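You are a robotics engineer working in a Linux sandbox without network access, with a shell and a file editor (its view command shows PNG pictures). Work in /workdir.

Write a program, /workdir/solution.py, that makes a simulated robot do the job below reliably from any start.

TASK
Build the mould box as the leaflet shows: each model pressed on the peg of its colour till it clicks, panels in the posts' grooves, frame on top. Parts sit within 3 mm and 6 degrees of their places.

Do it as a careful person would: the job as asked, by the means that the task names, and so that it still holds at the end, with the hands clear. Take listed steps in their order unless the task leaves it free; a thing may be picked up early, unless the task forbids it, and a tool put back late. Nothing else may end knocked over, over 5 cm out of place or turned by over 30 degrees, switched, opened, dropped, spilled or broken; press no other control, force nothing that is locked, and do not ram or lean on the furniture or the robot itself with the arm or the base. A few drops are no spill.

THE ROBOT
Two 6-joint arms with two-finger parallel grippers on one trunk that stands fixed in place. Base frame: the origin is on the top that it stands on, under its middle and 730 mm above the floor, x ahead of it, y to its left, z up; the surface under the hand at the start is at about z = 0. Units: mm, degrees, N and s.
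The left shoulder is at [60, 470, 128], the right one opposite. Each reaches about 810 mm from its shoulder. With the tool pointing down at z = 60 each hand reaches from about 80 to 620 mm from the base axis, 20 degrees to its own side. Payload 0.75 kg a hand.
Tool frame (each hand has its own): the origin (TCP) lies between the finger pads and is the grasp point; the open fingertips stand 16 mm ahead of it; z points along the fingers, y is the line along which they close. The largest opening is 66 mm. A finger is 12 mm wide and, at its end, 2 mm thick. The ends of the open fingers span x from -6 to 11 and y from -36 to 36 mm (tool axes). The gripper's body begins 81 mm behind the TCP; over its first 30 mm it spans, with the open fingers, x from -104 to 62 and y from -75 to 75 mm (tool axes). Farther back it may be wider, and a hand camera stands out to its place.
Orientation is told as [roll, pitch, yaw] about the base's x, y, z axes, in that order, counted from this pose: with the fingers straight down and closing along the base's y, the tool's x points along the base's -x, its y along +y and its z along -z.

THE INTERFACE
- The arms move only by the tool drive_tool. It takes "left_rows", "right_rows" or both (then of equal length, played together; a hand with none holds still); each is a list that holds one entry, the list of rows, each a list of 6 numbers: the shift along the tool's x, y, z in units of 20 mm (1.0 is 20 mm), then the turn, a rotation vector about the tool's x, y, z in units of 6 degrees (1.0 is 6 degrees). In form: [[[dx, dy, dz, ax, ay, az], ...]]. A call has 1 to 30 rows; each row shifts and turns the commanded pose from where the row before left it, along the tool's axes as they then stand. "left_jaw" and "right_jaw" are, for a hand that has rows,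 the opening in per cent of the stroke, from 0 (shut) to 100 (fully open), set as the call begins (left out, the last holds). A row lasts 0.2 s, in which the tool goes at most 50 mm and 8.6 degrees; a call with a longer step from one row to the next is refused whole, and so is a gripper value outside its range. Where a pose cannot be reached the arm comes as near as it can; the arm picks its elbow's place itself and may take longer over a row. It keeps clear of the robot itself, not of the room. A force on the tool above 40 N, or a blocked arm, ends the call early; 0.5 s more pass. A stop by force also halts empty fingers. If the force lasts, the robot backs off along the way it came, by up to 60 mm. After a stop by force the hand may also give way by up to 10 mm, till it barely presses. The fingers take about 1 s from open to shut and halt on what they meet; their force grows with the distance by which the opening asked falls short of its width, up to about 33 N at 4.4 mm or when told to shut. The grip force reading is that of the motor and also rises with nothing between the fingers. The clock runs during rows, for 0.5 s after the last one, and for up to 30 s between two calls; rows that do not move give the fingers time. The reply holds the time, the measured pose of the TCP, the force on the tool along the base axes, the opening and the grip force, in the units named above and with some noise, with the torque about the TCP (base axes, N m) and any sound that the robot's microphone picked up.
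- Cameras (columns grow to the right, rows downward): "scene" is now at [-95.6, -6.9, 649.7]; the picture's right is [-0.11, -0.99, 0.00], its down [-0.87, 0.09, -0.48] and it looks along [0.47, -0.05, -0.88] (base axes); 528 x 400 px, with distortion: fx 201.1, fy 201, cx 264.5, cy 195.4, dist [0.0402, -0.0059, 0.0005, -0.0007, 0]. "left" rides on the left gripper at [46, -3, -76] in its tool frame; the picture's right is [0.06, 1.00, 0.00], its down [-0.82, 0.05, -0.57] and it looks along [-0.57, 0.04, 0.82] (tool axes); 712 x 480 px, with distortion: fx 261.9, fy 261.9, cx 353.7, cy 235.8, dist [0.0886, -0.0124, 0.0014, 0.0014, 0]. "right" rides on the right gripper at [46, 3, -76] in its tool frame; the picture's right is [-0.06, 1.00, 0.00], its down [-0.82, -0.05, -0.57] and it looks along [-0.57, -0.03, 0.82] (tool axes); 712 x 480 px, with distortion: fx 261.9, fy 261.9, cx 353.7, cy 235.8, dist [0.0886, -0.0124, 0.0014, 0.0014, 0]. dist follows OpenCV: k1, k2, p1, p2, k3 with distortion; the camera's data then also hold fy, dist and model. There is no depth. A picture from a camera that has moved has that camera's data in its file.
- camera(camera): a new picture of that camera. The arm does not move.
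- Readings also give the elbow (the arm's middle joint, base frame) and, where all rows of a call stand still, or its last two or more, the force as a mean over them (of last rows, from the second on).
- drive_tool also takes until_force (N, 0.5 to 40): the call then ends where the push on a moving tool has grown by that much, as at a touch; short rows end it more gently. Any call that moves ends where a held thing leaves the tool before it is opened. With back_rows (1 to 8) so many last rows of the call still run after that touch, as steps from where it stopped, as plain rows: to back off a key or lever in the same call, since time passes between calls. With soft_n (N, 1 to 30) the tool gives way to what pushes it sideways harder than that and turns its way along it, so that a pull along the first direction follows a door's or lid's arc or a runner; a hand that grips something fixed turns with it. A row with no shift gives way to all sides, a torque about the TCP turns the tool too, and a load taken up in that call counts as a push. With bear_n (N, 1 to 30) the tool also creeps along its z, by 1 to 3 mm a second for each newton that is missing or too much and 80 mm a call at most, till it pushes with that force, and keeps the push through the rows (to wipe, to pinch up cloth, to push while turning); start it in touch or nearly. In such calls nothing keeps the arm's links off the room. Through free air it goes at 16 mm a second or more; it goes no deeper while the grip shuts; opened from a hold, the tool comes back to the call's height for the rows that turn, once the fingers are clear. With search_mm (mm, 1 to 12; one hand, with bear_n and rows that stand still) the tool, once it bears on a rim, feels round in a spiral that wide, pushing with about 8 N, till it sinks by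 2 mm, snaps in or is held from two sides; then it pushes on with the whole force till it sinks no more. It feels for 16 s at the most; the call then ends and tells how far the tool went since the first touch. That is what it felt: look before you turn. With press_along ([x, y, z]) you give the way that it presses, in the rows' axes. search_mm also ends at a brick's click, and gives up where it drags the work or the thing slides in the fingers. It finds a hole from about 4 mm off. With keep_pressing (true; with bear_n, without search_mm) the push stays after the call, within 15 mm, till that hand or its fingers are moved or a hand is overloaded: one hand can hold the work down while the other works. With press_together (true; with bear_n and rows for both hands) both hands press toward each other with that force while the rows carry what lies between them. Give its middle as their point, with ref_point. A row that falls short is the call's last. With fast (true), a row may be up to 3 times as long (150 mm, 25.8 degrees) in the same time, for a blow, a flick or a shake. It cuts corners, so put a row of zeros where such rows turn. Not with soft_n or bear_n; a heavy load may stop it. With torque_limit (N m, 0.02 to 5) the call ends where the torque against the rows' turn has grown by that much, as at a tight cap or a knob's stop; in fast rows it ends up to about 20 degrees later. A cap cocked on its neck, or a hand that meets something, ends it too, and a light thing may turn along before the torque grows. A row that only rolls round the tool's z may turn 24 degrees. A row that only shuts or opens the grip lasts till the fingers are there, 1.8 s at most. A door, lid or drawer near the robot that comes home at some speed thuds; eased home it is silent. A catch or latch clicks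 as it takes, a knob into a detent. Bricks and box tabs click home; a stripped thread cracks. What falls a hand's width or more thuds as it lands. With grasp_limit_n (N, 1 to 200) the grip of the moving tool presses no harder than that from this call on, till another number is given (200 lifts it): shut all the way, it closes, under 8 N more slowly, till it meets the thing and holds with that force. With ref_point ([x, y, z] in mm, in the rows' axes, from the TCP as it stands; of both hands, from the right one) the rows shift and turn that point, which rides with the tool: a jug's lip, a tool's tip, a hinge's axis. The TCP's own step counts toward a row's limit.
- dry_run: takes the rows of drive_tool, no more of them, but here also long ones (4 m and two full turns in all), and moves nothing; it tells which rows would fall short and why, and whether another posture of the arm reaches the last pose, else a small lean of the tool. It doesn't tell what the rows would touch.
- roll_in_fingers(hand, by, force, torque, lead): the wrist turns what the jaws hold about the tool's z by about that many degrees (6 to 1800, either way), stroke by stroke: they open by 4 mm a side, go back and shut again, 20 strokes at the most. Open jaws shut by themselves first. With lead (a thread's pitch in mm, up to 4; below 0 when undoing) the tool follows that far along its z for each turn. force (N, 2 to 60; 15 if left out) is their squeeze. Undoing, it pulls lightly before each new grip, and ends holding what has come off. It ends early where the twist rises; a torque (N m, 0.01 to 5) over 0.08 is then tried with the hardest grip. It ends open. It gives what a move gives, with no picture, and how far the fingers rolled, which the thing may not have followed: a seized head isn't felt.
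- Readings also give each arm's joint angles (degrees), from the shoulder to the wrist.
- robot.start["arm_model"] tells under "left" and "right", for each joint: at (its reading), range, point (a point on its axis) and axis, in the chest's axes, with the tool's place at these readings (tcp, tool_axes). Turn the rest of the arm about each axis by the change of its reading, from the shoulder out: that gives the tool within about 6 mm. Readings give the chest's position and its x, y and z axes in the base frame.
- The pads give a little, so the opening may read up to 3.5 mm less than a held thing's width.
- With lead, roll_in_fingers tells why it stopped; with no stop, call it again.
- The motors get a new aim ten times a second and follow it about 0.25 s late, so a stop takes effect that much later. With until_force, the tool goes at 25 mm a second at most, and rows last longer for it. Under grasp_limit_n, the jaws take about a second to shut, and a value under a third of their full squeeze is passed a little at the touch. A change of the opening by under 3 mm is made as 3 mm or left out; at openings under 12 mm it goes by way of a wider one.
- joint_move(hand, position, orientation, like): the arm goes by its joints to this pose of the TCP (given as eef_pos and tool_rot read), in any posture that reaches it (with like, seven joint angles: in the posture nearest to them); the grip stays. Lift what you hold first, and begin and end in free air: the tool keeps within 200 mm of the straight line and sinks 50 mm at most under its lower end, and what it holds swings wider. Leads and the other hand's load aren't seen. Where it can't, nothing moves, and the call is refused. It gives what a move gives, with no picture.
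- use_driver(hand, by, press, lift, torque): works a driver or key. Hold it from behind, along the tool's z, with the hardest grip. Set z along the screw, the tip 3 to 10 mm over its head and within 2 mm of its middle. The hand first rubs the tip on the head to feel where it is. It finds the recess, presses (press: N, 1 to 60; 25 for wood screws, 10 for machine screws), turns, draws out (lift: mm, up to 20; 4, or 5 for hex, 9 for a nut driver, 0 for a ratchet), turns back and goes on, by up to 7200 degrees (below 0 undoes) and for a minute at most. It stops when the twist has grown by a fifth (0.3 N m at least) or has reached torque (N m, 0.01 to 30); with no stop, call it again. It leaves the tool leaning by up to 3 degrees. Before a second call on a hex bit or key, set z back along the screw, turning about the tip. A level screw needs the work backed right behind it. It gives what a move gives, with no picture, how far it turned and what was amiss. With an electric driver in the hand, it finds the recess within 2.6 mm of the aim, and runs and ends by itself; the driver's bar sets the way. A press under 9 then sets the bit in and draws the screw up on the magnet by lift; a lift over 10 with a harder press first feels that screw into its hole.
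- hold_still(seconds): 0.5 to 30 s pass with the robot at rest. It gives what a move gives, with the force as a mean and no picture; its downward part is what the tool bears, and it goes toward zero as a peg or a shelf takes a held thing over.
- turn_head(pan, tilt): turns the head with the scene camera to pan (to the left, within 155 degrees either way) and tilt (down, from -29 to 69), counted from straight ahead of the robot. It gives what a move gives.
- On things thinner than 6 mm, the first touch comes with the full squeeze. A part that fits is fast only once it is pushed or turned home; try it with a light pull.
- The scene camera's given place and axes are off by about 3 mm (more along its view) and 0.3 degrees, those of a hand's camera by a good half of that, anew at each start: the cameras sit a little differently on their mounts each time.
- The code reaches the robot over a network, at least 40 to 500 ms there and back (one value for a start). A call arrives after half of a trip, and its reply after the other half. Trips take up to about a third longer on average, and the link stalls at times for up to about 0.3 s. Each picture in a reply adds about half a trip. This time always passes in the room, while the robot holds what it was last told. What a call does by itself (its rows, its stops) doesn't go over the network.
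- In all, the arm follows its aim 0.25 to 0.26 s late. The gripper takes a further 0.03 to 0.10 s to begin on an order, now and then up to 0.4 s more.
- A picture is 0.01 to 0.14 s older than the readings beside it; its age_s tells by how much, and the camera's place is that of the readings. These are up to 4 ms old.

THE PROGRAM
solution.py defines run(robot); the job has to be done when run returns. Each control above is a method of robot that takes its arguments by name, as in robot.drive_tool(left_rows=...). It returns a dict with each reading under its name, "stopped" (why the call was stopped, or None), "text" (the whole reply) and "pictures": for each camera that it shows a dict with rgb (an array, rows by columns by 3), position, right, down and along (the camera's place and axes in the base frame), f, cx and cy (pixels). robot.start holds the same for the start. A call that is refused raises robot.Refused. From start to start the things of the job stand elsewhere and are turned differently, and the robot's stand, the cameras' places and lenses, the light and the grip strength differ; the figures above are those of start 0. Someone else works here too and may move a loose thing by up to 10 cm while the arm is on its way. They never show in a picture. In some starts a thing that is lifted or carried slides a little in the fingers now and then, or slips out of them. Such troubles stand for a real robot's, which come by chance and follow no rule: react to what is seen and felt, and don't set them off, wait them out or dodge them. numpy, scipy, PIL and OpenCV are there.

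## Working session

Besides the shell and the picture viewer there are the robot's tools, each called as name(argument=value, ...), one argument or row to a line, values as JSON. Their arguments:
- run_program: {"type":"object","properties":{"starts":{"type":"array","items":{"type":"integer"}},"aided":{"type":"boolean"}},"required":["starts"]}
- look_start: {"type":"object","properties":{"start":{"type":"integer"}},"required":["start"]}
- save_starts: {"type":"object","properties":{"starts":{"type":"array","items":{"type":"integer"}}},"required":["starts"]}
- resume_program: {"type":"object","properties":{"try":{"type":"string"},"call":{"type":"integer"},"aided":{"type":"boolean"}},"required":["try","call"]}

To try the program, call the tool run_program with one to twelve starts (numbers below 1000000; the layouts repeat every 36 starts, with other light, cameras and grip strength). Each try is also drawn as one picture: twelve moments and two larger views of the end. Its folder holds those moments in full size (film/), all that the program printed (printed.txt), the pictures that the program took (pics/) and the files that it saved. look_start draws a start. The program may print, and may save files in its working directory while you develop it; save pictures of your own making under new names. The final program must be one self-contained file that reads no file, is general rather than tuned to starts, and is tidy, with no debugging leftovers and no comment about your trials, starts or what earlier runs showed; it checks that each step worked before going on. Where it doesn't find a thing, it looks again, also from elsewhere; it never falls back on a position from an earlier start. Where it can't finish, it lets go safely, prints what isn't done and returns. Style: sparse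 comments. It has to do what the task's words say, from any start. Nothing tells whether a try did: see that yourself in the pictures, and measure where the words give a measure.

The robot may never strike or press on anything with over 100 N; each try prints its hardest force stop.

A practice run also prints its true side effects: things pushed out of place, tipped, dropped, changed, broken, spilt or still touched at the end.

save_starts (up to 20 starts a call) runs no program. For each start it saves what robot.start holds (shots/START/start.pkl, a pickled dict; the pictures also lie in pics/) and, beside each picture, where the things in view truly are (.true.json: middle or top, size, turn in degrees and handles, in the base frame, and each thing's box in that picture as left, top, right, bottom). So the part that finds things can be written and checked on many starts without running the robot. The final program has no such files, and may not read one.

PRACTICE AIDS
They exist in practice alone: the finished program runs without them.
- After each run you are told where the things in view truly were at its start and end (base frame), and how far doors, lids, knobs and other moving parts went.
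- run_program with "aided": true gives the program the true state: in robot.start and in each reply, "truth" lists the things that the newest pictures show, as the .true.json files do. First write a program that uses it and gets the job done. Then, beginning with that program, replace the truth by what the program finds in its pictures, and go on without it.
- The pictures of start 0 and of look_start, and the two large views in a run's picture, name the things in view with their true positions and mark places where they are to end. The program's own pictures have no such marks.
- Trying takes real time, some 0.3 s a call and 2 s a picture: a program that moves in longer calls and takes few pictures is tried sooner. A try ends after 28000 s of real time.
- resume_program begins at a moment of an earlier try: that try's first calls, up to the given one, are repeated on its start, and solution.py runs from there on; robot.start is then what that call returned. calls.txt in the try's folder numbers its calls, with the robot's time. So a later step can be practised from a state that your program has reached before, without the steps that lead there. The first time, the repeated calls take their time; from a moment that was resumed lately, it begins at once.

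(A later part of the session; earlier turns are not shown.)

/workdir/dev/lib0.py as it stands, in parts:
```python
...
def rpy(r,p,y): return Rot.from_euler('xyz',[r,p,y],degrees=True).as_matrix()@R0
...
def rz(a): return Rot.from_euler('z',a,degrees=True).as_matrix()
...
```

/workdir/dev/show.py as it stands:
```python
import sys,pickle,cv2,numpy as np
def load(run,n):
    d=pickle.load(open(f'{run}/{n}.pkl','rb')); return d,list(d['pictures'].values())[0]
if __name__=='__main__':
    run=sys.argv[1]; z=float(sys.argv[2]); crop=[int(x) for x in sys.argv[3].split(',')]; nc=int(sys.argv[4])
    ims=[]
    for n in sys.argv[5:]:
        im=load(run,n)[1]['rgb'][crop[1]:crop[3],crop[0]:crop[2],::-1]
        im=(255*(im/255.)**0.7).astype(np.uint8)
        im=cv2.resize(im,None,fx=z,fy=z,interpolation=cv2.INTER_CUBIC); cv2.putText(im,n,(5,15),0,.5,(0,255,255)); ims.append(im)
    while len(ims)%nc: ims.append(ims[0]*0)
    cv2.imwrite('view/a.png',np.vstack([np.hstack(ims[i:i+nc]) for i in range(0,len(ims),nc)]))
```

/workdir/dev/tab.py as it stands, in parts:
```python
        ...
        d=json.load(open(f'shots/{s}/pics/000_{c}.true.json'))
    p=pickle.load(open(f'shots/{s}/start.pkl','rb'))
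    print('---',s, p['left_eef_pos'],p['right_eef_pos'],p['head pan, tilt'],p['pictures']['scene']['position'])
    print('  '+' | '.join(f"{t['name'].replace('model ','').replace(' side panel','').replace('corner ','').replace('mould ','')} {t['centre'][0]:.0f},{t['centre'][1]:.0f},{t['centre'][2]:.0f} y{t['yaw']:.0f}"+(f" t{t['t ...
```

View /workdir/view/b.png

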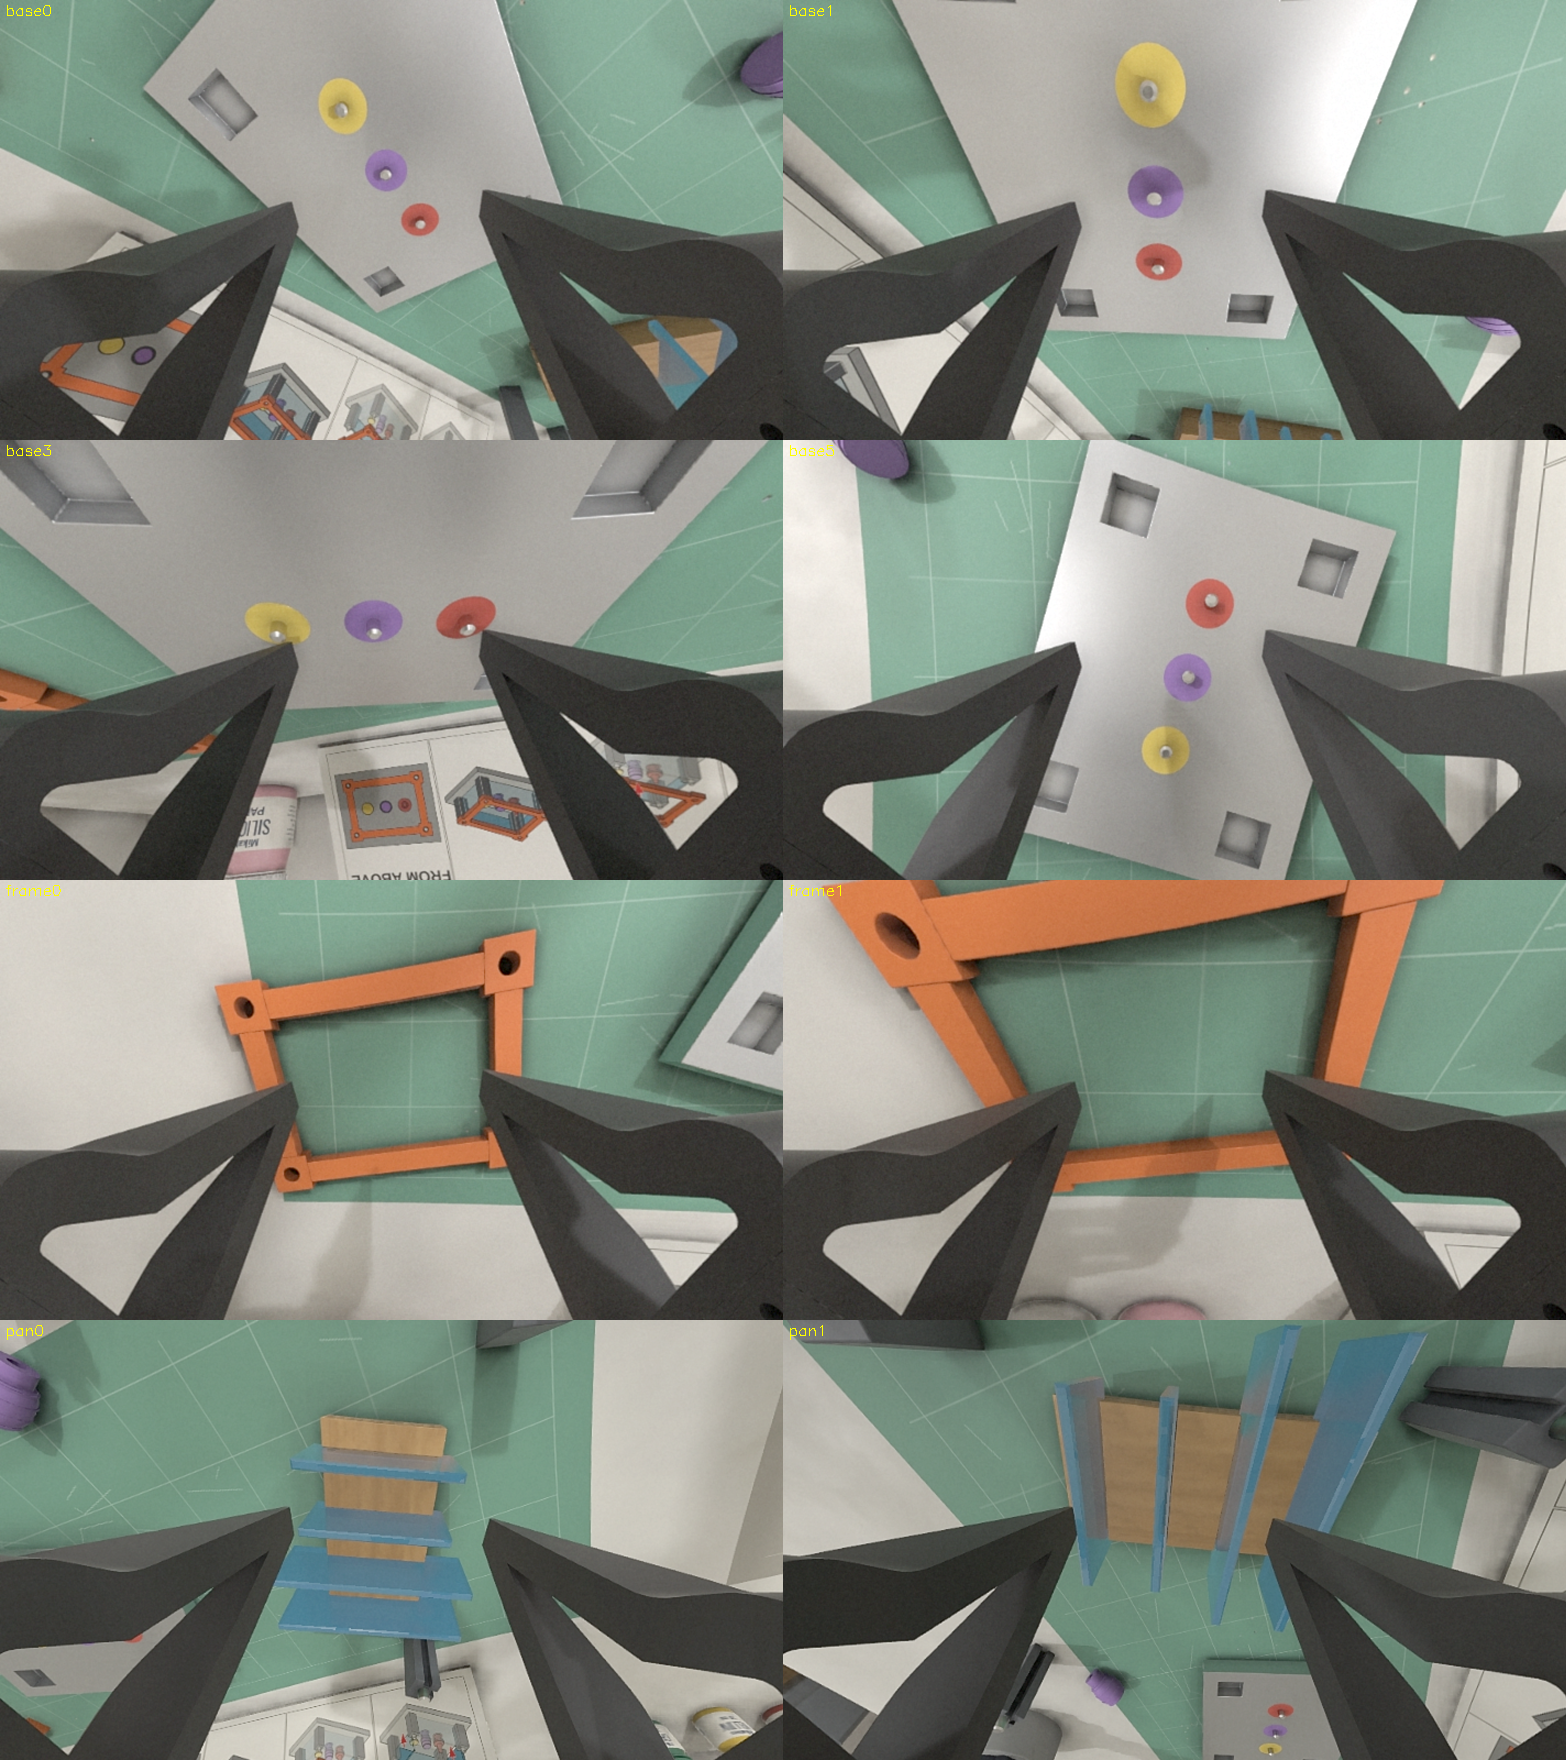

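View /workdir/view/a.png

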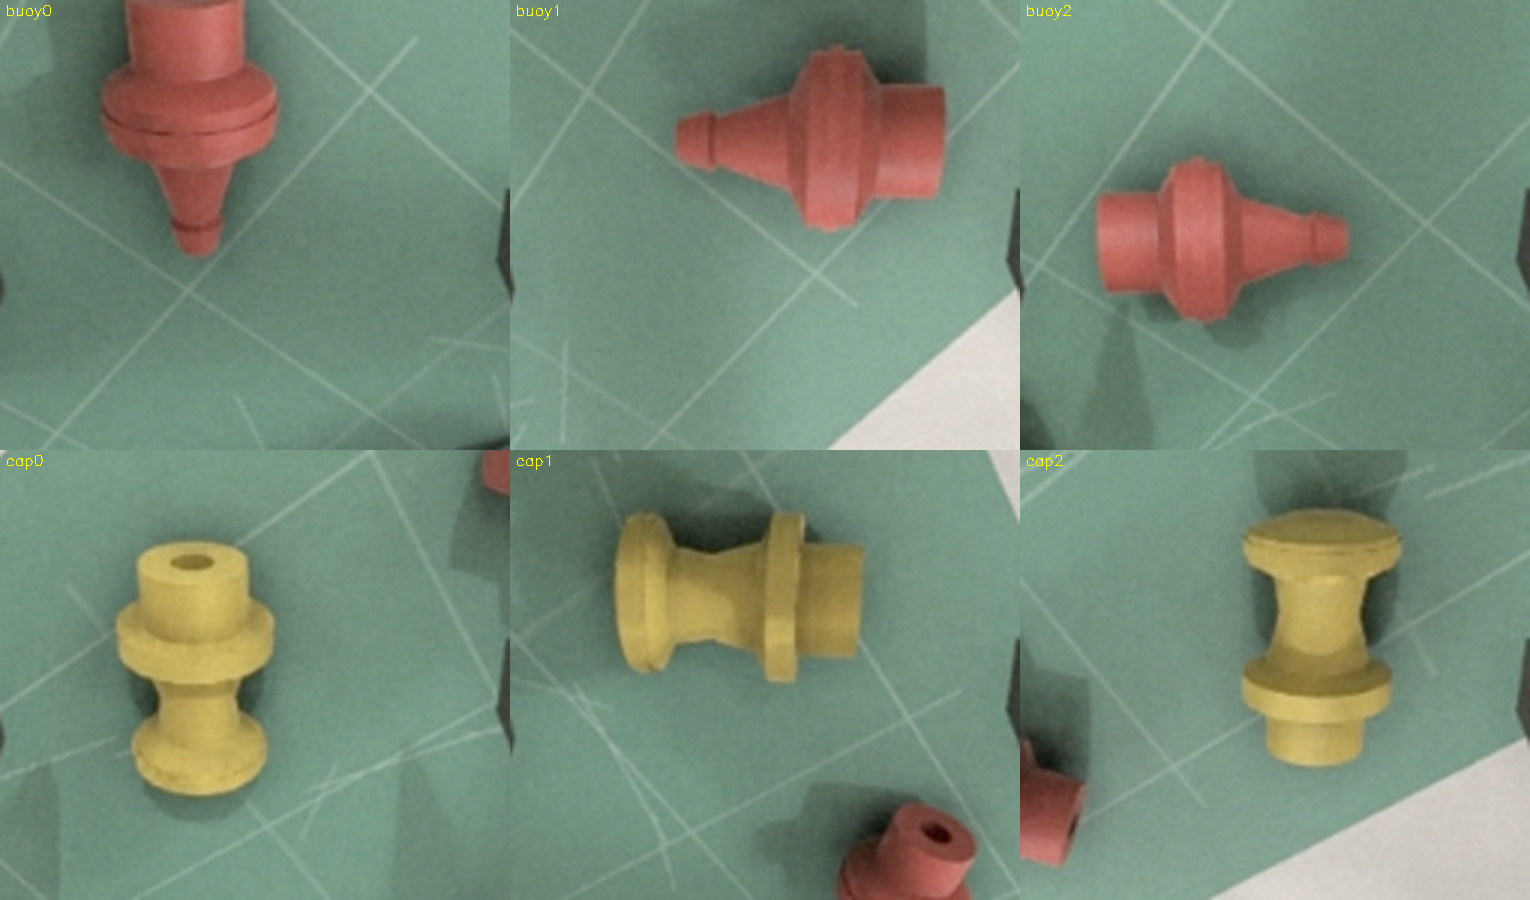

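```bash
cd /workdir; python3 - <<'E'
import sys; sys.path.insert(0,'dev')
from show import *
a=load('runs/005_start0','leaf0')[1]['rgb'][::-1,::-1,::-1]
b=load('runs/005_start0','grip0')[1]['rgb'][::-1,::-1,::-1]
b=(255*(b/255.)**0.5).astype(np.uint8)
c=cv2.imread('shots/0/pics/000_scene.png'); c=(255*(c/255.)**0.6).astype(np.uint8); c=cv2.resize(c,(712,539))[:480]
d=cv2.imread('shots/1/pics/000_scene.png'); d=(255*(d/255.)**0.6).astype(np.uint8); d=cv2.resize(d,(712,539))[:480]
cv2.imwrite('view/a.png',np.vstack([np.hstack([a,b]),np.hstack([c,d])]))
E
```

```text
(no output)
```

View /workdir/view/a.png

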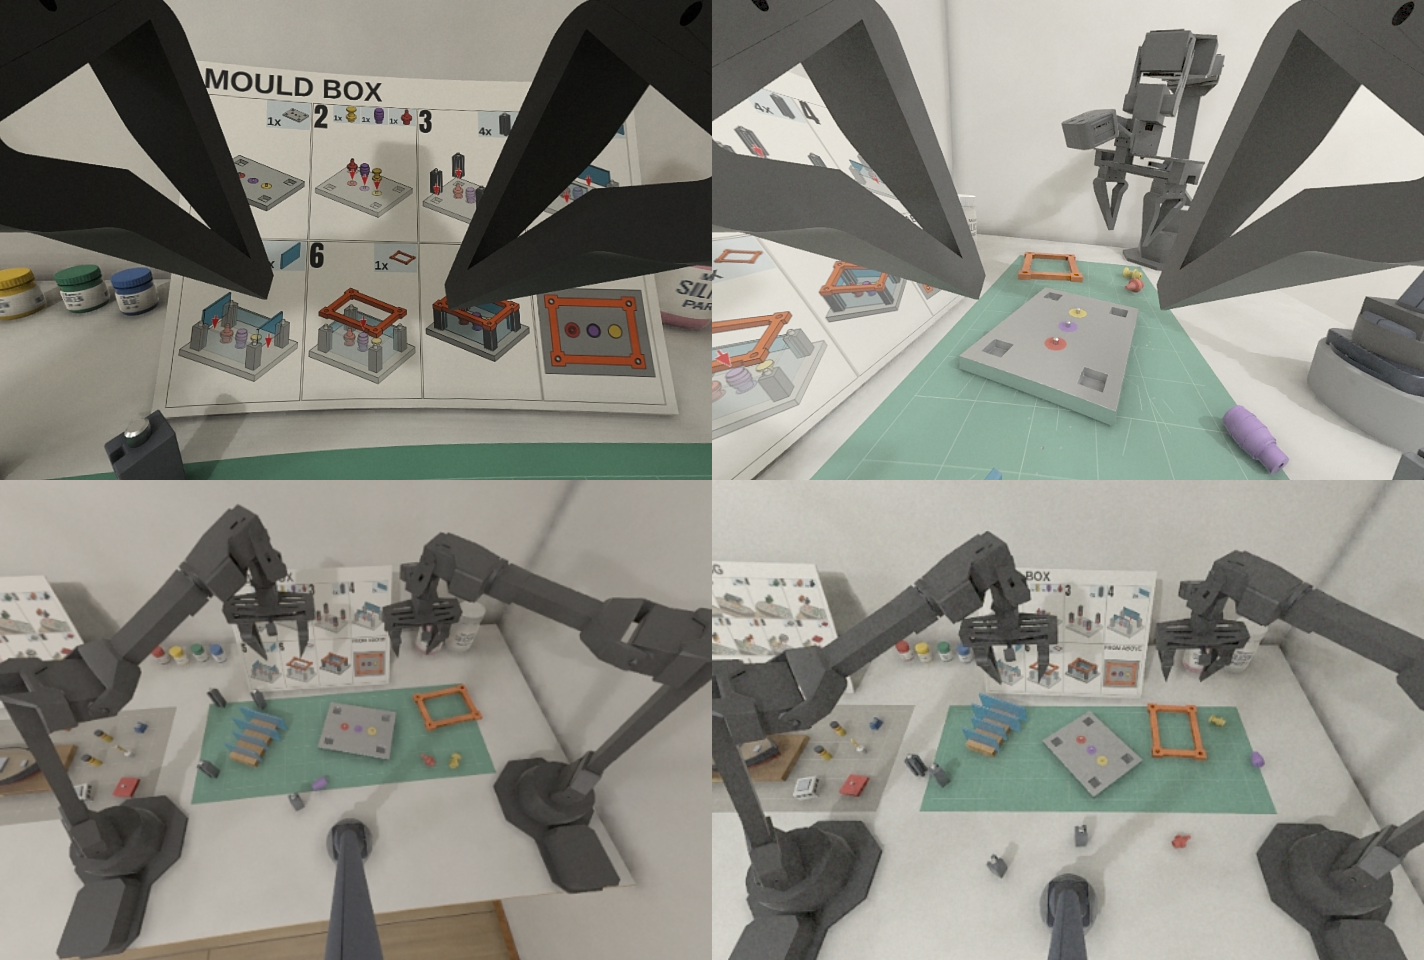

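```bash
cd /workdir; mkdir -p src; cat > dev/v0.py <<'E'
import sys; sys.path.insert(0,'/workdir/dev')
from lib0 import *
from show import load
from scipy.optimize import least_squares
np.set_printoptions(precision=2,suppress=True,linewidth=160)
def pose(R=np.eye(3),p=(0,0,0)):
    T=np.eye(4); T[:3,:3]=R; T[:3,3]=p; return T
def inv(T): return pose(T[:3,:3].T,-T[:3,:3].T@T[:3,3])
def apply(T,P): return np.asarray(P)@T[:3,:3].T+T[:3,3]
def twist(d): return pose(Rot.from_rotvec(d[3:],degrees=True).as_matrix(),d[:3])
def untwist(T): return np.r_[T[:3,3],Rot.from_matrix(T[:3,:3]).as_rotvec(degrees=True)]
class View:
    def __init__(s,pic):
        s.rgb=pic['rgb']; s.img=cv2.GaussianBlur(s.rgb.astype(np.float32),(0,0),0.7)
        s.f=np.array([pic['f'],pic['fy']]); s.c=np.array([pic['cx'],pic['cy']]); s.dist=np.array(pic['dist'],float)
        s.K=np.array([[s.f[0],0,s.c[0]],[0,s.f[1],s.c[1]],[0,0,1]])
        s.T=pose(Rot.from_matrix(np.c_[pic['right'],pic['down'],pic['along']]).as_matrix(),pic['position'])
    def project(s,P):
        z=np.maximum(P[...,2],1.); x=P[...,0]/z; y=P[...,1]/z
        r=np.minimum(x*x+y*y,4); k1,k2,p1,p2,k3=s.dist; k=1+r*(k1+r*(k2+r*k3))
        return np.stack([x*k+2*p1*x*y+p2*(r+2*x*x),y*k+p1*(r+2*y*y)+2*p2*x*y],-1)*s.f+s.c
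    def rays(s,uv):
        n=cv2.undistortPointsIter(np.array(uv,float).reshape(-1,1,2),s.K,s.dist,None,None,(3,30,1e-6))[:,0]
        return np.c_[n,np.ones(len(n))]
    def at(s,uv):
        sh=uv.shape[:-1]; m=uv.reshape(sh[0],-1,2).astype(np.float32)
        return cv2.remap(s.img,m,None,cv2.INTER_LINEAR,borderMode=cv2.BORDER_REPLICATE).reshape(*sh,3)
    def find(s,uv,n,r):
        t=np.arange(-r-1,r+1.01,.5); tg=n[:,::-1]*[1,-1]
        pr=sum(s.at(uv[:,None]+n[:,None]*t[:,None]+k*tg[:,None]) for k in (-1,0,1))/3
        g=np.linalg.norm(pr[:,2:]-pr[:,:-2],axis=2); t=t[1:-1]
        pk=(g[:,1:-1]>=g[:,:-2])&(g[:,1:-1]>g[:,2:])
        i=np.argmax(g[:,1:-1]*pk*np.exp(-.5*(t[1:-1]/r)**2),1)+1; a=np.arange(len(g))
        l,m,h=g[a,i-1],g[a,i],g[a,i+1]
        return t[i]+.25*(h-l)/np.maximum(2*m-l-h,1e-6), m*pk[a,i-1]
def draw(v,P,z=2,col=(0,255,0),im=None,crop=None):
    if im is None: im=cv2.resize((255*(v.rgb[...,::-1]/255.)**.7).astype(np.uint8),None,fx=z,fy=z,interpolation=cv2.INTER_CUBIC)
    for u in (v.project(P)+.5)*z-.5:
        if abs(u).max()<1e4: cv2.circle(im,tuple((u*16).astype(int)),12,col,-1,cv2.LINE_AA,4)
    return im
def seg(a,b,n):
    a,b=np.array(a,float),np.array(b,float); t=(np.arange(n)+1)/(n+1)
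    return np.c_[a+(b-a)*t[:,None],np.tile((b-a)/np.linalg.norm(b-a),(n,1))]
def rect(cx,cy,hx,hy,z,n):
    c=[(cx-hx,cy-hy,z),(cx+hx,cy-hy,z),(cx+hx,cy+hy,z),(cx-hx,cy+hy,z)]
    return np.vstack([seg(c[i],c[(i+1)%4],n) for i in range(4)])
def circ(cx,cy,r,z,n):
    a=np.arange(n)*2*np.pi/n
    return np.c_[cx+r*np.cos(a),cy+r*np.sin(a),z+0*a,-np.sin(a),np.cos(a),0*a]
def match(v,T,E,r,ok=None,thr=4):
    uv=v.project(apply(T,E[:,:3])); t=v.project(apply(T,E[:,:3]+.1*E[:,3:]))-uv
    n=t[:,::-1]*[1,-1]/np.linalg.norm(t,axis=1)[:,None]
    d,m=v.find(uv,n,r)
    good=(m>thr)&(uv>4).all(1)&(uv<np.array(v.rgb.shape[1::-1])-5).all(1)
    if ok is not None: good&=ok(uv)
    return uv+n*d[:,None],n,good
def bundle(vs,Ts,model,g,radii,oks,freeg=True,thr=4):
    g=np.array(g,float)
    for r in radii:
        Es=[model(g,T) for T in Ts]
        M=[match(v,T,E,r,ok,thr) for v,T,E,ok in zip(vs,Ts,Es,oks)]
        def res(x):
            gg=g+x[6*len(vs):]*freeg
            return np.concatenate([(((v.project(apply(T@twist(x[6*i:6*i+6]),model(gg,T)[:,:3]))-q)*n).sum(1))[k] for i,(v,T,(q,n,k)) in enumerate(zip(vs,Ts,M))]+[x*.02])
        s=least_squares(res,np.zeros(6*len(vs)+len(g)),loss='cauchy',f_scale=max(.3,r/6),max_nfev=15)
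        Ts=[T@twist(s.x[6*i:6*i+6]) for i,T in enumerate(Ts)]; g=g+s.x[6*len(vs):]*freeg
    print('n',len(s.fun),'med',np.median(abs(s.fun)).round(3),'g',g)
    return Ts,g
def notdark(v,lim=45):
    m=cv2.dilate((v.img.max(2)<lim).astype(np.uint8),np.ones((9,9)))
    return lambda uv: m[np.clip(uv[:,1].astype(int),0,479),np.clip(uv[:,0].astype(int),0,711)]==0
def blob(v,col):
    h=cv2.cvtColor(v.img/255,cv2.COLOR_RGB2HSV); H,S=h[...,0],h[...,1]
    m={'r':((H<9)|(H>340))&(S>.45),'y':(H>38)&(H<62)&(S>.45),'p':(H>255)&(H<300)&(S>.25)}[col]&(h[...,2]>.12)
    return cv2.connectedComponentsWithStats(m.astype(np.uint8))
E
cat > dev/gbase.py <<'E'
from v0 import *
run='runs/005_start0'; names=['base0','base1','base2','base3','base4','base5']
Twb=pose(rz(-107),(295,-51,14))
def model(g,T):
    hy,sx,sy,hs,px,rd,zd=g
    return np.vstack([rect(0,0,95,hy,0,30)]+[rect(a*sx,b*sy,hs,hs,0,8) for a in(-1,1) for b in(-1,1)]+[circ(k*px,0,rd,zd,30) for k in(-1,0,1)])
g=[75,70,50,12,36,11.5,0]
vs=[View(load(run,n)[1]) for n in names]; Ts=[]
for v in vs:
    T=inv(v.T)@Twb; P=np.array([[-36,0,0],[0,0,0],[36,0,0.]]); uv=v.project(apply(T,P)); Q=[]
    for c,u in zip('rpy',uv):
        _,_,st,ce=blob(v,c); ce=ce[1:][st[1:,4]>200]; Q.append(ce[np.argmin(np.linalg.norm(ce-u,axis=1))])
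    s=least_squares(lambda x:np.r_[(v.project(apply(T@twist(x),P))-Q).ravel(),x*.2],np.zeros(6)); T=T@twist(s.x)
    Ts.append(bundle([v],[T],model,g,[20,20,12,8,5,3],[notdark(v)],False)[0][0])
Ts,g=bundle(vs,Ts,model,g,[4,3,2,2],[notdark(v) for v in vs])
ims=[draw(v,apply(T,model(g,T)[:,:3]),1) for v,T in zip(vs,Ts)]
cv2.imwrite('view/a.png',np.vstack([np.hstack(ims[i:i+2]) for i in (0,2,4)]))
for n,v,T in zip(names,vs,Ts):
    d=load(run,n)[0]; Tt=pose(rpy(*d['right_tool_rot']),d['right_eef_pos']); X=inv(Tt)@v.T
    Ttrue=Twb@inv(T)@inv(X)
    print(n,np.delete(d['right_joint angles'],2),'dp',Ttrue[:3,3]-Tt[:3,3],'dR',untwist(Ttrue@inv(Tt))[3:],'tool',untwist(inv(Tt)@Ttrue))
E
python3 dev/gbase.py
```

```text
n 230 med 0.428 g [75.  70.  50.  12.  36.  11.5  0. ]
n 186 med 0.396 g [75.  70.  50.  12.  36.  11.5  0. ]
n 197 med 0.373 g [75.  70.  50.  12.  36.  11.5  0. ]
n 175 med 0.322 g [75.  70.  50.  12.  36.  11.5  0. ]
n 201 med 0.356 g [75.  70.  50.  12.  36.  11.5  0. ]
n 290 med 0.53 g [75.  70.  50.  12.  36.  11.5  0. ]
n 1330 med 0.081 g [75.05 70.04 50.06 11.52 38.03 11.97  0.4 ]
base0 [60.7 24.  80.5 -0.3 75.8 21.3] dp [-6.11 10.63 -1.76] dR [ 0.76 -3.22  2.84] tool [-2.05 12.1   1.67  1.47 -2.98 -2.82]
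base1 [ 60.8  27.1  84.5  -0.3  67.7 -11.8] dp [-5.95  9.56 -1.71] dR [ 0.9  -3.2   3.13] tool [-7.36  8.52  1.73  2.75 -1.83 -3.14]
base2 [60.7 27.6 84.7 -0.3 67.5 77.6] dp [-6.01 12.49 -1.88] dR [ 0.75 -3.08  3.16] tool [ 9.38 10.21  1.85 -1.63 -2.72 -3.16]
base3 [ 70.9  27.5  89.  -27.9  64.4 100.5] dp [-10.6   16.53  -1.  ] dR [ 0.47 -1.99  4.09] tool [14.07 12.7  -5.22 -2.67 -1.69 -3.3 ]
base4 [ 61.   27.5  81.9  -0.8  72.2 150.5] dp [-3.55 12.87 -1.77] dR [ 0.88 -2.91  3.14] tool [12.96 -3.38  1.38 -3.02  0.83 -3.05]
base5 [ 52.3  14.1 109.8  37.4  34.8 114.5] dp [-3.86  6.51 -1.06] dR [-0.3  -4.21  2.11] tool [ 4.88 -3.76  4.52 -2.35 -0.37 -4.08]
```

View /workdir/view/a.png

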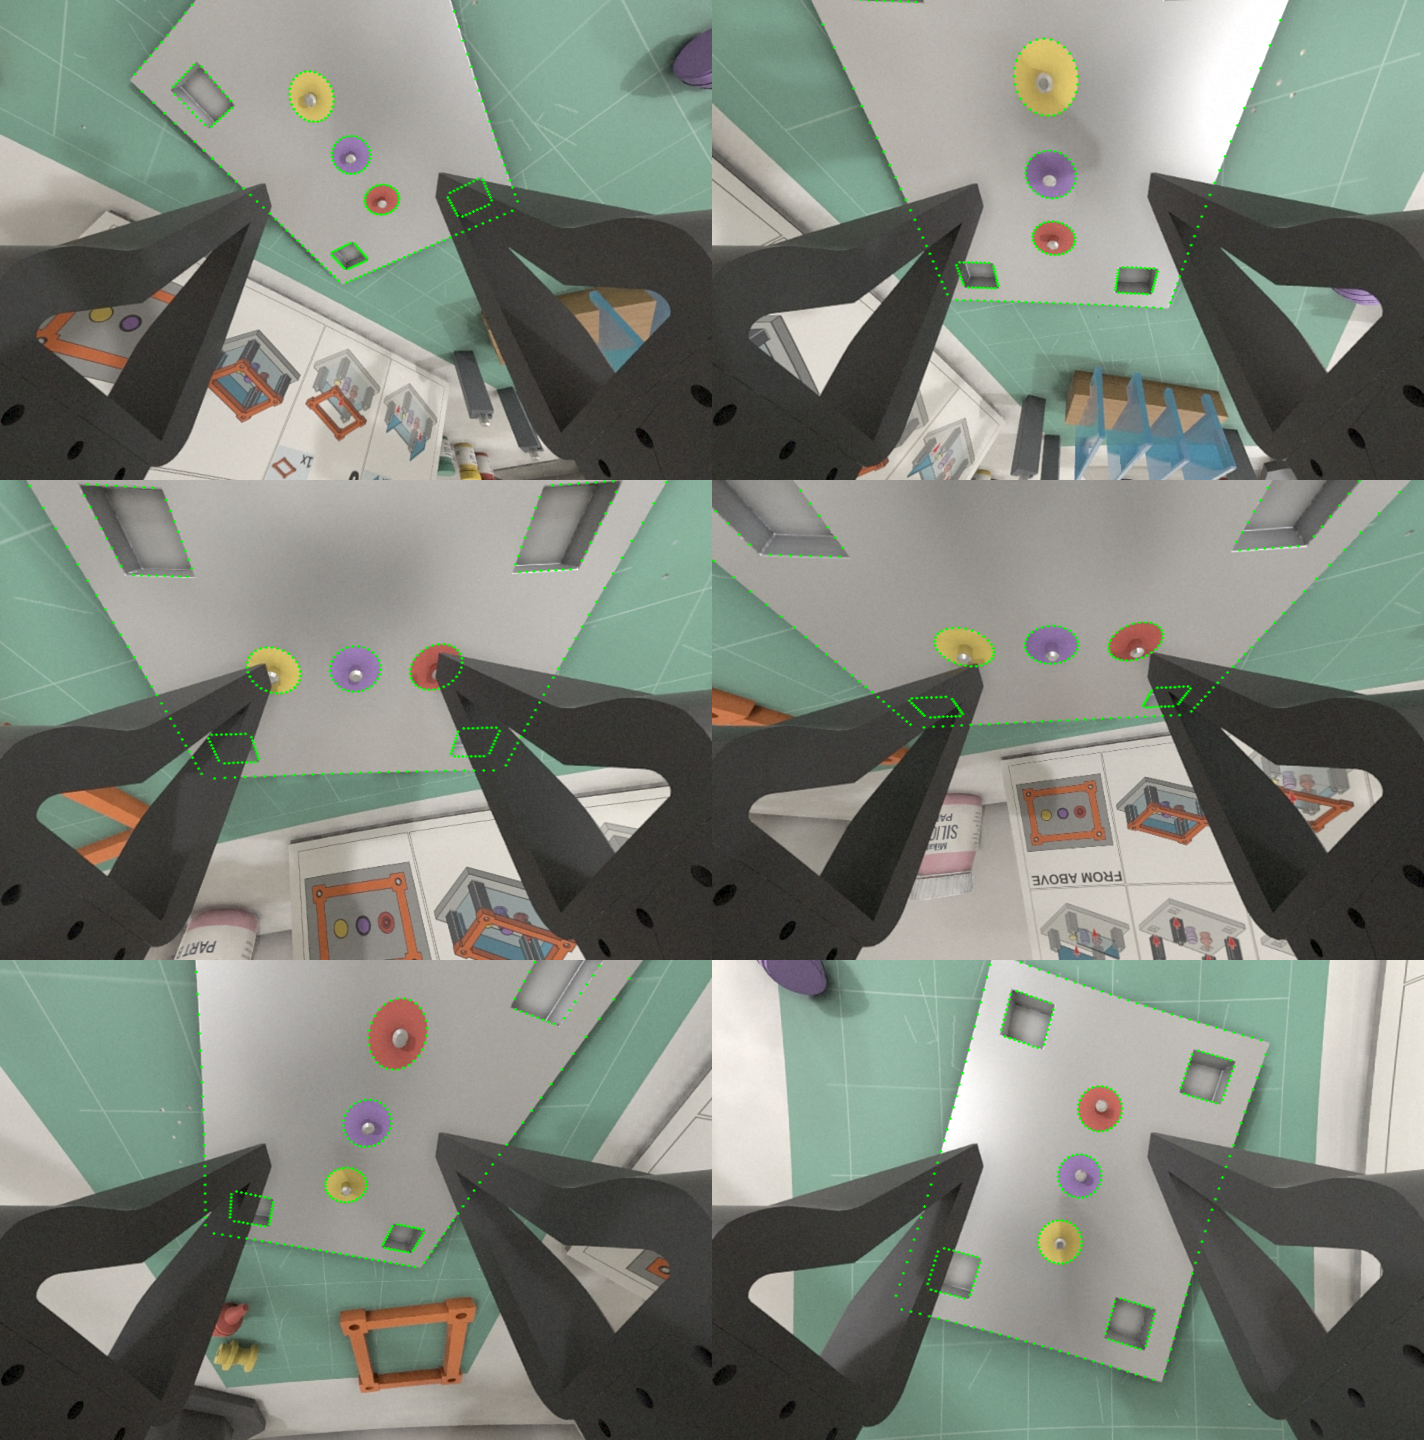

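```bash
cd /workdir; cat > dev/top.py <<'E'
from v0 import *
def top(v,z=0,res=2.5,x0=-250,x1=850,y0=-800,y1=750):
    X,Y=np.meshgrid(np.arange(x1,x0,-res),np.arange(y1,y0,-res),indexing='ij')
    uv=v.project(apply(inv(v.T),np.stack([X,Y,X*0+z],-1)))
    im=cv2.remap(v.rgb,uv.astype(np.float32),None,cv2.INTER_CUBIC)[...,::-1]
    im=(255*(im/255.)**.7).astype(np.uint8)
    for x in range(-200,801,200):
        cv2.putText(im,str(x),(0,int((x1-x)/res)),0,.35,(0,0,255))
        for y in range(-800,701,100): cv2.circle(im,(int((y1-y)/res),int((x1-x)/res)),1,(0,0,255),-1)
    for y in range(-800,701,200): cv2.putText(im,str(y),(int((y1-y)/res),10),0,.35,(0,0,255))
    return im
if __name__=='__main__':
    ims=[top(View(pickle.load(open(f'shots/{s}/start.pkl','rb'))['pictures']['scene']),res=3) for s in [0,1,5,11,15,21,22,30,28]]
    cv2.imwrite('view/a.png',np.vstack([np.hstack(ims[i:i+3]) for i in (0,3,6)]))
E
python3 dev/top.py
```

```text
(no output)
```

View /workdir/view/a.png

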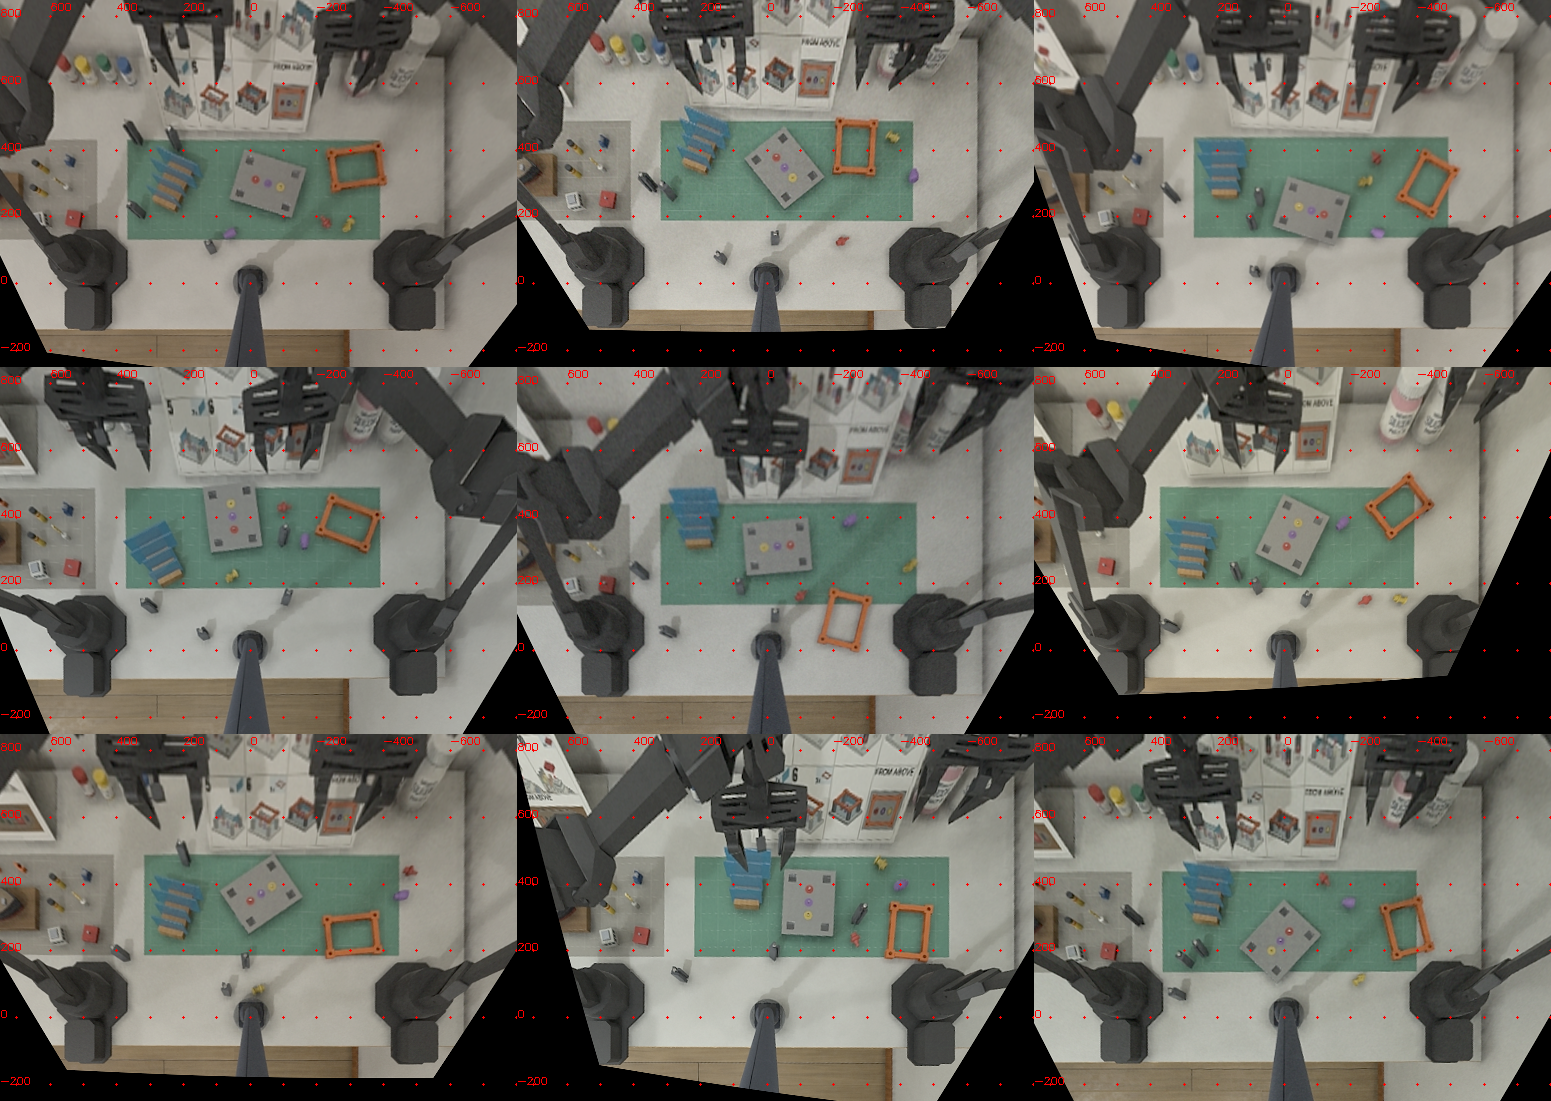

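```bash
cd /workdir
cat > dev/lib1.py <<'E'
import numpy as np, cv2, pickle
from scipy.spatial.transform import Rotation as Rot
np.set_printoptions(precision=2,suppress=True,linewidth=160)
def turn(axis,a):
    a=np.radians(np.asarray(a,float)); c,s=np.cos(a),np.sin(a)
    i,j=(axis+1)%3,(axis+2)%3
    T=np.zeros(a.shape+(4,4)); T[...,axis,axis]=T[...,3,3]=1
    T[...,i,i]=T[...,j,j]=c; T[...,j,i]=s; T[...,i,j]=-s
    return T
def rx(a): return turn(0,a)
def ry(a): return turn(1,a)
def rz(a): return turn(2,a)
def shift(x=0.,y=0.,z=0.):
    T=np.eye(4); T[:3,3]=x,y,z; return T
def pose(R,p):
    T=np.eye(4); T[:3,:3]=R; T[:3,3]=p; return T
def inv(T): return np.linalg.inv(T)
def apply(T,P): return np.asarray(P)@np.swapaxes(T[...,:3,:3],-1,-2)+(T[...,None,:3,3] if T.ndim>2 else T[:3,3])
def twist(d): return pose(Rot.from_rotvec(np.array(d[3:],float),degrees=True).as_matrix(),d[:3])
def untwist(T): return np.r_[T[:3,3],Rot.from_matrix(T[:3,:3]).as_rotvec(degrees=True)]
DOWN=ry(180)
L1,L2,L3,OFF=305.85,300.,199.7,11.23
LIM=np.array([[-175,175],[-104,70],[12,178],[-175,175],[12,126],[-175,175]])
def links(s,q):
    q=np.asarray(q,float)
    A=shift(60,-470*s,128)@rz(s*q[...,0]); B=A@ry(q[...,1]); C=B@shift(59.55,0,300)@ry(q[...,2])
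    D=C@shift(z=L2)@rz(s*q[...,3]); E=D@ry(q[...,4]); F=E@shift(z=L3)@rz(s*q[...,5])
    return A,B,C,D,E,F
def fk(s,q): return links(s,q)[-1]
def ik(s,T):
    d=T[...,:3,3]-T[...,:3,2]*L3-[60,-470*s,128]; D=np.linalg.norm(d,axis=-1)
    az=np.degrees(np.arctan2(d[...,1],d[...,0]))
    b=np.arccos(np.clip((D*D-L1*L1-L2*L2)/(2*L1*L2),-1,1))
    a=np.degrees(np.arctan2(np.hypot(d[...,0],d[...,1]),d[...,2])-np.arctan2(L2*np.sin(b),L1+L2*np.cos(b))); b=np.degrees(b)
    M=ry(-a-b)@rz(-az)@T
    return np.stack([s*az,a-OFF,b+OFF,s*np.degrees(np.arctan2(M[...,1,2],M[...,0,2])),np.degrees(np.arccos(np.clip(M[...,2,2],-1,1))),s*np.degrees(np.arctan2(M[...,2,1],-M[...,2,0]))],-1)
def jac(s,q):
    Ls=links(s,q); p=Ls[-1][:3,3]; J=np.zeros((6,6))
    for i,(T,k) in enumerate(zip(Ls,(2,1,1,2,1,2))):
        a=T[:3,k]*(s if k==2 else 1); J[:3,i]=np.cross(a,p-T[:3,3]); J[3:,i]=a
    return J
def okq(q,m=4): return ((q>LIM[:,0]+m)&(q<LIM[:,1]-m)).all(-1)
LOG=[]
class Arm:
    def __init__(s,robot,side):
        s.robot,s.side,s.s=robot,side,(1 if side=='right' else -1)
        s.read(robot.start); s.C=s.T.copy()
    def read(s,r):
        s.r=r; s.T=pose(Rot.from_euler('xyz',r[s.side+'_tool_rot'],degrees=True).as_matrix(),r[s.side+'_eef_pos'])@DOWN
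        s.q=ik(s.s,s.T)
    def play(s,Ts,jaw=None,tag='',**k):
        for i in range(0,len(Ts),30):
            rows=[]
            for T in Ts[i:i+30]:
                rows.append([float(x) for x in untwist(inv(s.C)@T)/[20,20,20,6,6,6]]); s.C=T
            a={s.side+'_rows':[rows]}
            if jaw is not None: a[s.side+'_jaw']=jaw
            r=s.robot.drive_tool(**a,**k); s.read(r)
            if r['stopped']: print(s.side,r['stopped']); s.C=s.T.copy()
            LOG.append(dict(side=s.side,tag=tag,C=s.C,T=s.T,r={k:v for k,v in r.items() if k!='pictures'}))
            if r['stopped']: break
        return r
    def toq(s,q,jaw=None,hold=0,**k):
        q0=ik(s.s,s.C)
        P=fk(s.s,q0+np.linspace(0,1,21)[:,None]*(q-q0))
        d=max(np.abs(np.linalg.norm(untwist(inv(a)@b).reshape(2,3),axis=1)/[40,8]).max() for a,b in zip(P,P[1:]))
        n=int(d*20)+1
        return s.play(list(fk(s.s,q0+np.linspace(0,1,n+1)[1:,None]*(q-q0)))+[fk(s.s,q)]*hold,jaw,**k)
    def go(s,T,**k):
        q=ik(s.s,T)
        if not okq(q): print('unreachable',q); return
        return s.toq(q,**k)
    def snap(s,name,cam=None):
        r=s.robot.camera(camera=cam or s.side)
        pickle.dump({**s.r,'C':s.C,'side':s.side,'pictures':r['pictures']},open(name+'.pkl','wb'))
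        return r
def tool(p,yaw=0,tilt=0): return shift(*p)@rz(yaw)@ry(tilt)@DOWN
E
cat dev/lib1.py > solution.py; cat >> solution.py <<'E'
def run(robot):
    L,R=Arm(robot,'left'),Arm(robot,'right')
    B=[t for t in robot.start['truth'] if t['name']=='mould base'][0]['centre']
    rng=np.random.default_rng(1)
    park={'left':tool((250,330,200),-30),'right':tool((300,-350,200),30)}
    L.go(park['left']); R.go(park['right'])
    for j in (100,70,40,20,0,100):
        L.play([L.C]*5,jaw=j); L.snap(f'fl{j}')
        R.play([R.C]*5,jaw=j); R.snap(f'fr{j}')
    body=np.array([[x,y,z] for x in (-104,62) for y in (-75,75) for z in (-81,-125)]+[[0,36,16],[0,-36,16]])
    def safe(A,q):
        P=apply(fk(A.s,q),body)
        return (P[...,2].min()>85)&(P[...,0].max()<470)&(np.hypot(P[...,0],P[...,1]).min()>130)&(q[...,1].min()>-12)&((P[...,1]*A.s).max()<190)
    for A in (R,L):
        k=0
        while k<22:
            T=shift(rng.uniform(150,420),-A.s*rng.uniform(-100,330),rng.uniform(100,260))@rz(rng.uniform(-180,180))@ry(rng.uniform(-40,45))@rx(rng.uniform(-25,25))@DOWN
            c=apply(T,[46,0,-76]); al=T[:3,:3]@[-.72,0,.69]; al=T[:3,:3]@[-.45,0,.89]
            d=np.array(B)-c
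            if d@al/np.linalg.norm(d)<.96 or np.linalg.norm(d)>380: continue
            q=ik(A.s,T)
            if not okq(q,8): continue
            q0=ik(A.s,A.C)
            if not safe(A,q0+np.linspace(0,1,15)[:,None]*(q-q0)): continue
            A.toq(q,tag='arrive')
            for i in range(3 if k<6 else 1): A.play([A.C]*3,tag='wait')
            A.snap(f'{A.side}{k}'); k+=1
        if A is R:
            A.go(tool((B[0]-30,B[1],130),20))
            A.play([A.C]*10); A.snap('s_0')
            k=1
            for ax in range(3):
                for st in (1,1,1,2,2,2,-1,-1,-1,-2,-2,-2):
                    d=np.zeros(3); d[ax]=st
                    A.play([shift(*d)@A.C]*2,tag='step')
                    if st in (2,-2): A.snap(f's_{k}'); k+=1
        A.go(tool((280,-A.s*150,220),0)); A.go(park[A.side])
    pickle.dump(LOG,open('log.pkl','wb'))
E
```

```text
(no output)
```

run_program(
  starts=[0,3,16],
  aided=true,
)

```text
start 0: the simulator could not run this start; take another

start 3: the simulator could not run this start; take another

start 16: the simulator could not run this start; take another
```

```bash
cd /workdir; ls runs runs/*start3 runs/*start16 | head -40
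cat > dev/mock.py <<'E'
import sys,pickle,json,runpy,numpy as np,os
sys.path.insert(0,'/workdir/dev')
from lib1 import *
class Robot:
    class Refused(Exception): pass
    def __init__(s,st):
        s.start=pickle.load(open(f'/workdir/shots/{st}/start.pkl','rb'))
        s.start['truth']=json.load(open(f'/workdir/shots/{st}/pics/000_scene.true.json'))['things']
        s.T={h:pose(Rot.from_euler('xyz',s.start[h+'_tool_rot'],degrees=True).as_matrix(),s.start[h+'_eef_pos'])@DOWN for h in('left','right')}
        s.n=s.p=0; s.t=0
    def reply(s):
        r=dict(s.start); r['pictures']={}; r['time']=s.t
        for h,T in s.T.items():
            r[h+'_eef_pos']=list(T[:3,3]); r[h+'_tool_rot']=list(Rot.from_matrix((T@DOWN)[:3,:3]).as_euler('xyz',degrees=True)); r[h+'_mean force']=[0,0,0]
        return r
    def drive_tool(s,**k):
        s.n+=1
        for h in s.T:
            for row in k.get(h+'_rows',[[]])[0]:
                d=np.array(row)*[20,20,20,6,6,6]
                assert np.linalg.norm(d[:3])<=50 and np.linalg.norm(d[3:])<=8.6,d
                s.T[h]=s.T[h]@twist(d); s.t+=.2
        return s.reply()
    def hold_still(s,seconds): s.n+=1; return s.reply()
    def turn_head(s,pan,tilt): s.n+=1; return s.reply()
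    def camera(s,camera): s.p+=1; return {'pictures':{camera:s.start['pictures'][camera]},'truth':s.start['truth']}
if __name__=='__main__':
    os.makedirs('/tmp/mock',exist_ok=True); os.chdir('/tmp/mock')
    for st in sys.argv[1:]:
        r=Robot(int(st))
        try: runpy.run_path('/workdir/solution.py')['run'](r)
        finally: print('start',st,'calls',r.n,'pics',r.p,'t',round(r.t))
E
for s in 0 3 16; do timeout -s INT 15 python3 dev/mock.py $s 2>&1 | grep -E "start|solution.py" ; done
```

```text
runs:
002_start1
004_start0
005_start0
006_start0
006_start16
006_start3

runs/006_start16:
fl0.pkl
fl100.pkl
fl20.pkl
fl40.pkl
fl70.pkl
fr0.pkl
fr100.pkl
fr20.pkl
fr40.pkl
fr70.pkl
pics
printed.txt
solution.py

runs/006_start3:
fl0.pkl
fl100.pkl
fl20.pkl
fl40.pkl
fl70.pkl
fr0.pkl
fr100.pkl
fr20.pkl
fr40.pkl
fr70.pkl
pics
printed.txt
solution.py
start 0 calls 14 pics 12 t 15
    try: runpy.run_path('/workdir/solution.py')['run'](r)
  File "/workdir/solution.py", line 94, in run
  File "/workdir/solution.py", line 10, in rx
  File "/workdir/solution.py", line 5, in turn
start 3 calls 14 pics 12 t 14
    try: runpy.run_path('/workdir/solution.py')['run'](r)
  File "/workdir/solution.py", line 94, in run
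start 16 calls 14 pics 12 t 15
    try: runpy.run_path('/workdir/solution.py')['run'](r)
  File "/workdir/solution.py", line 94, in run
```

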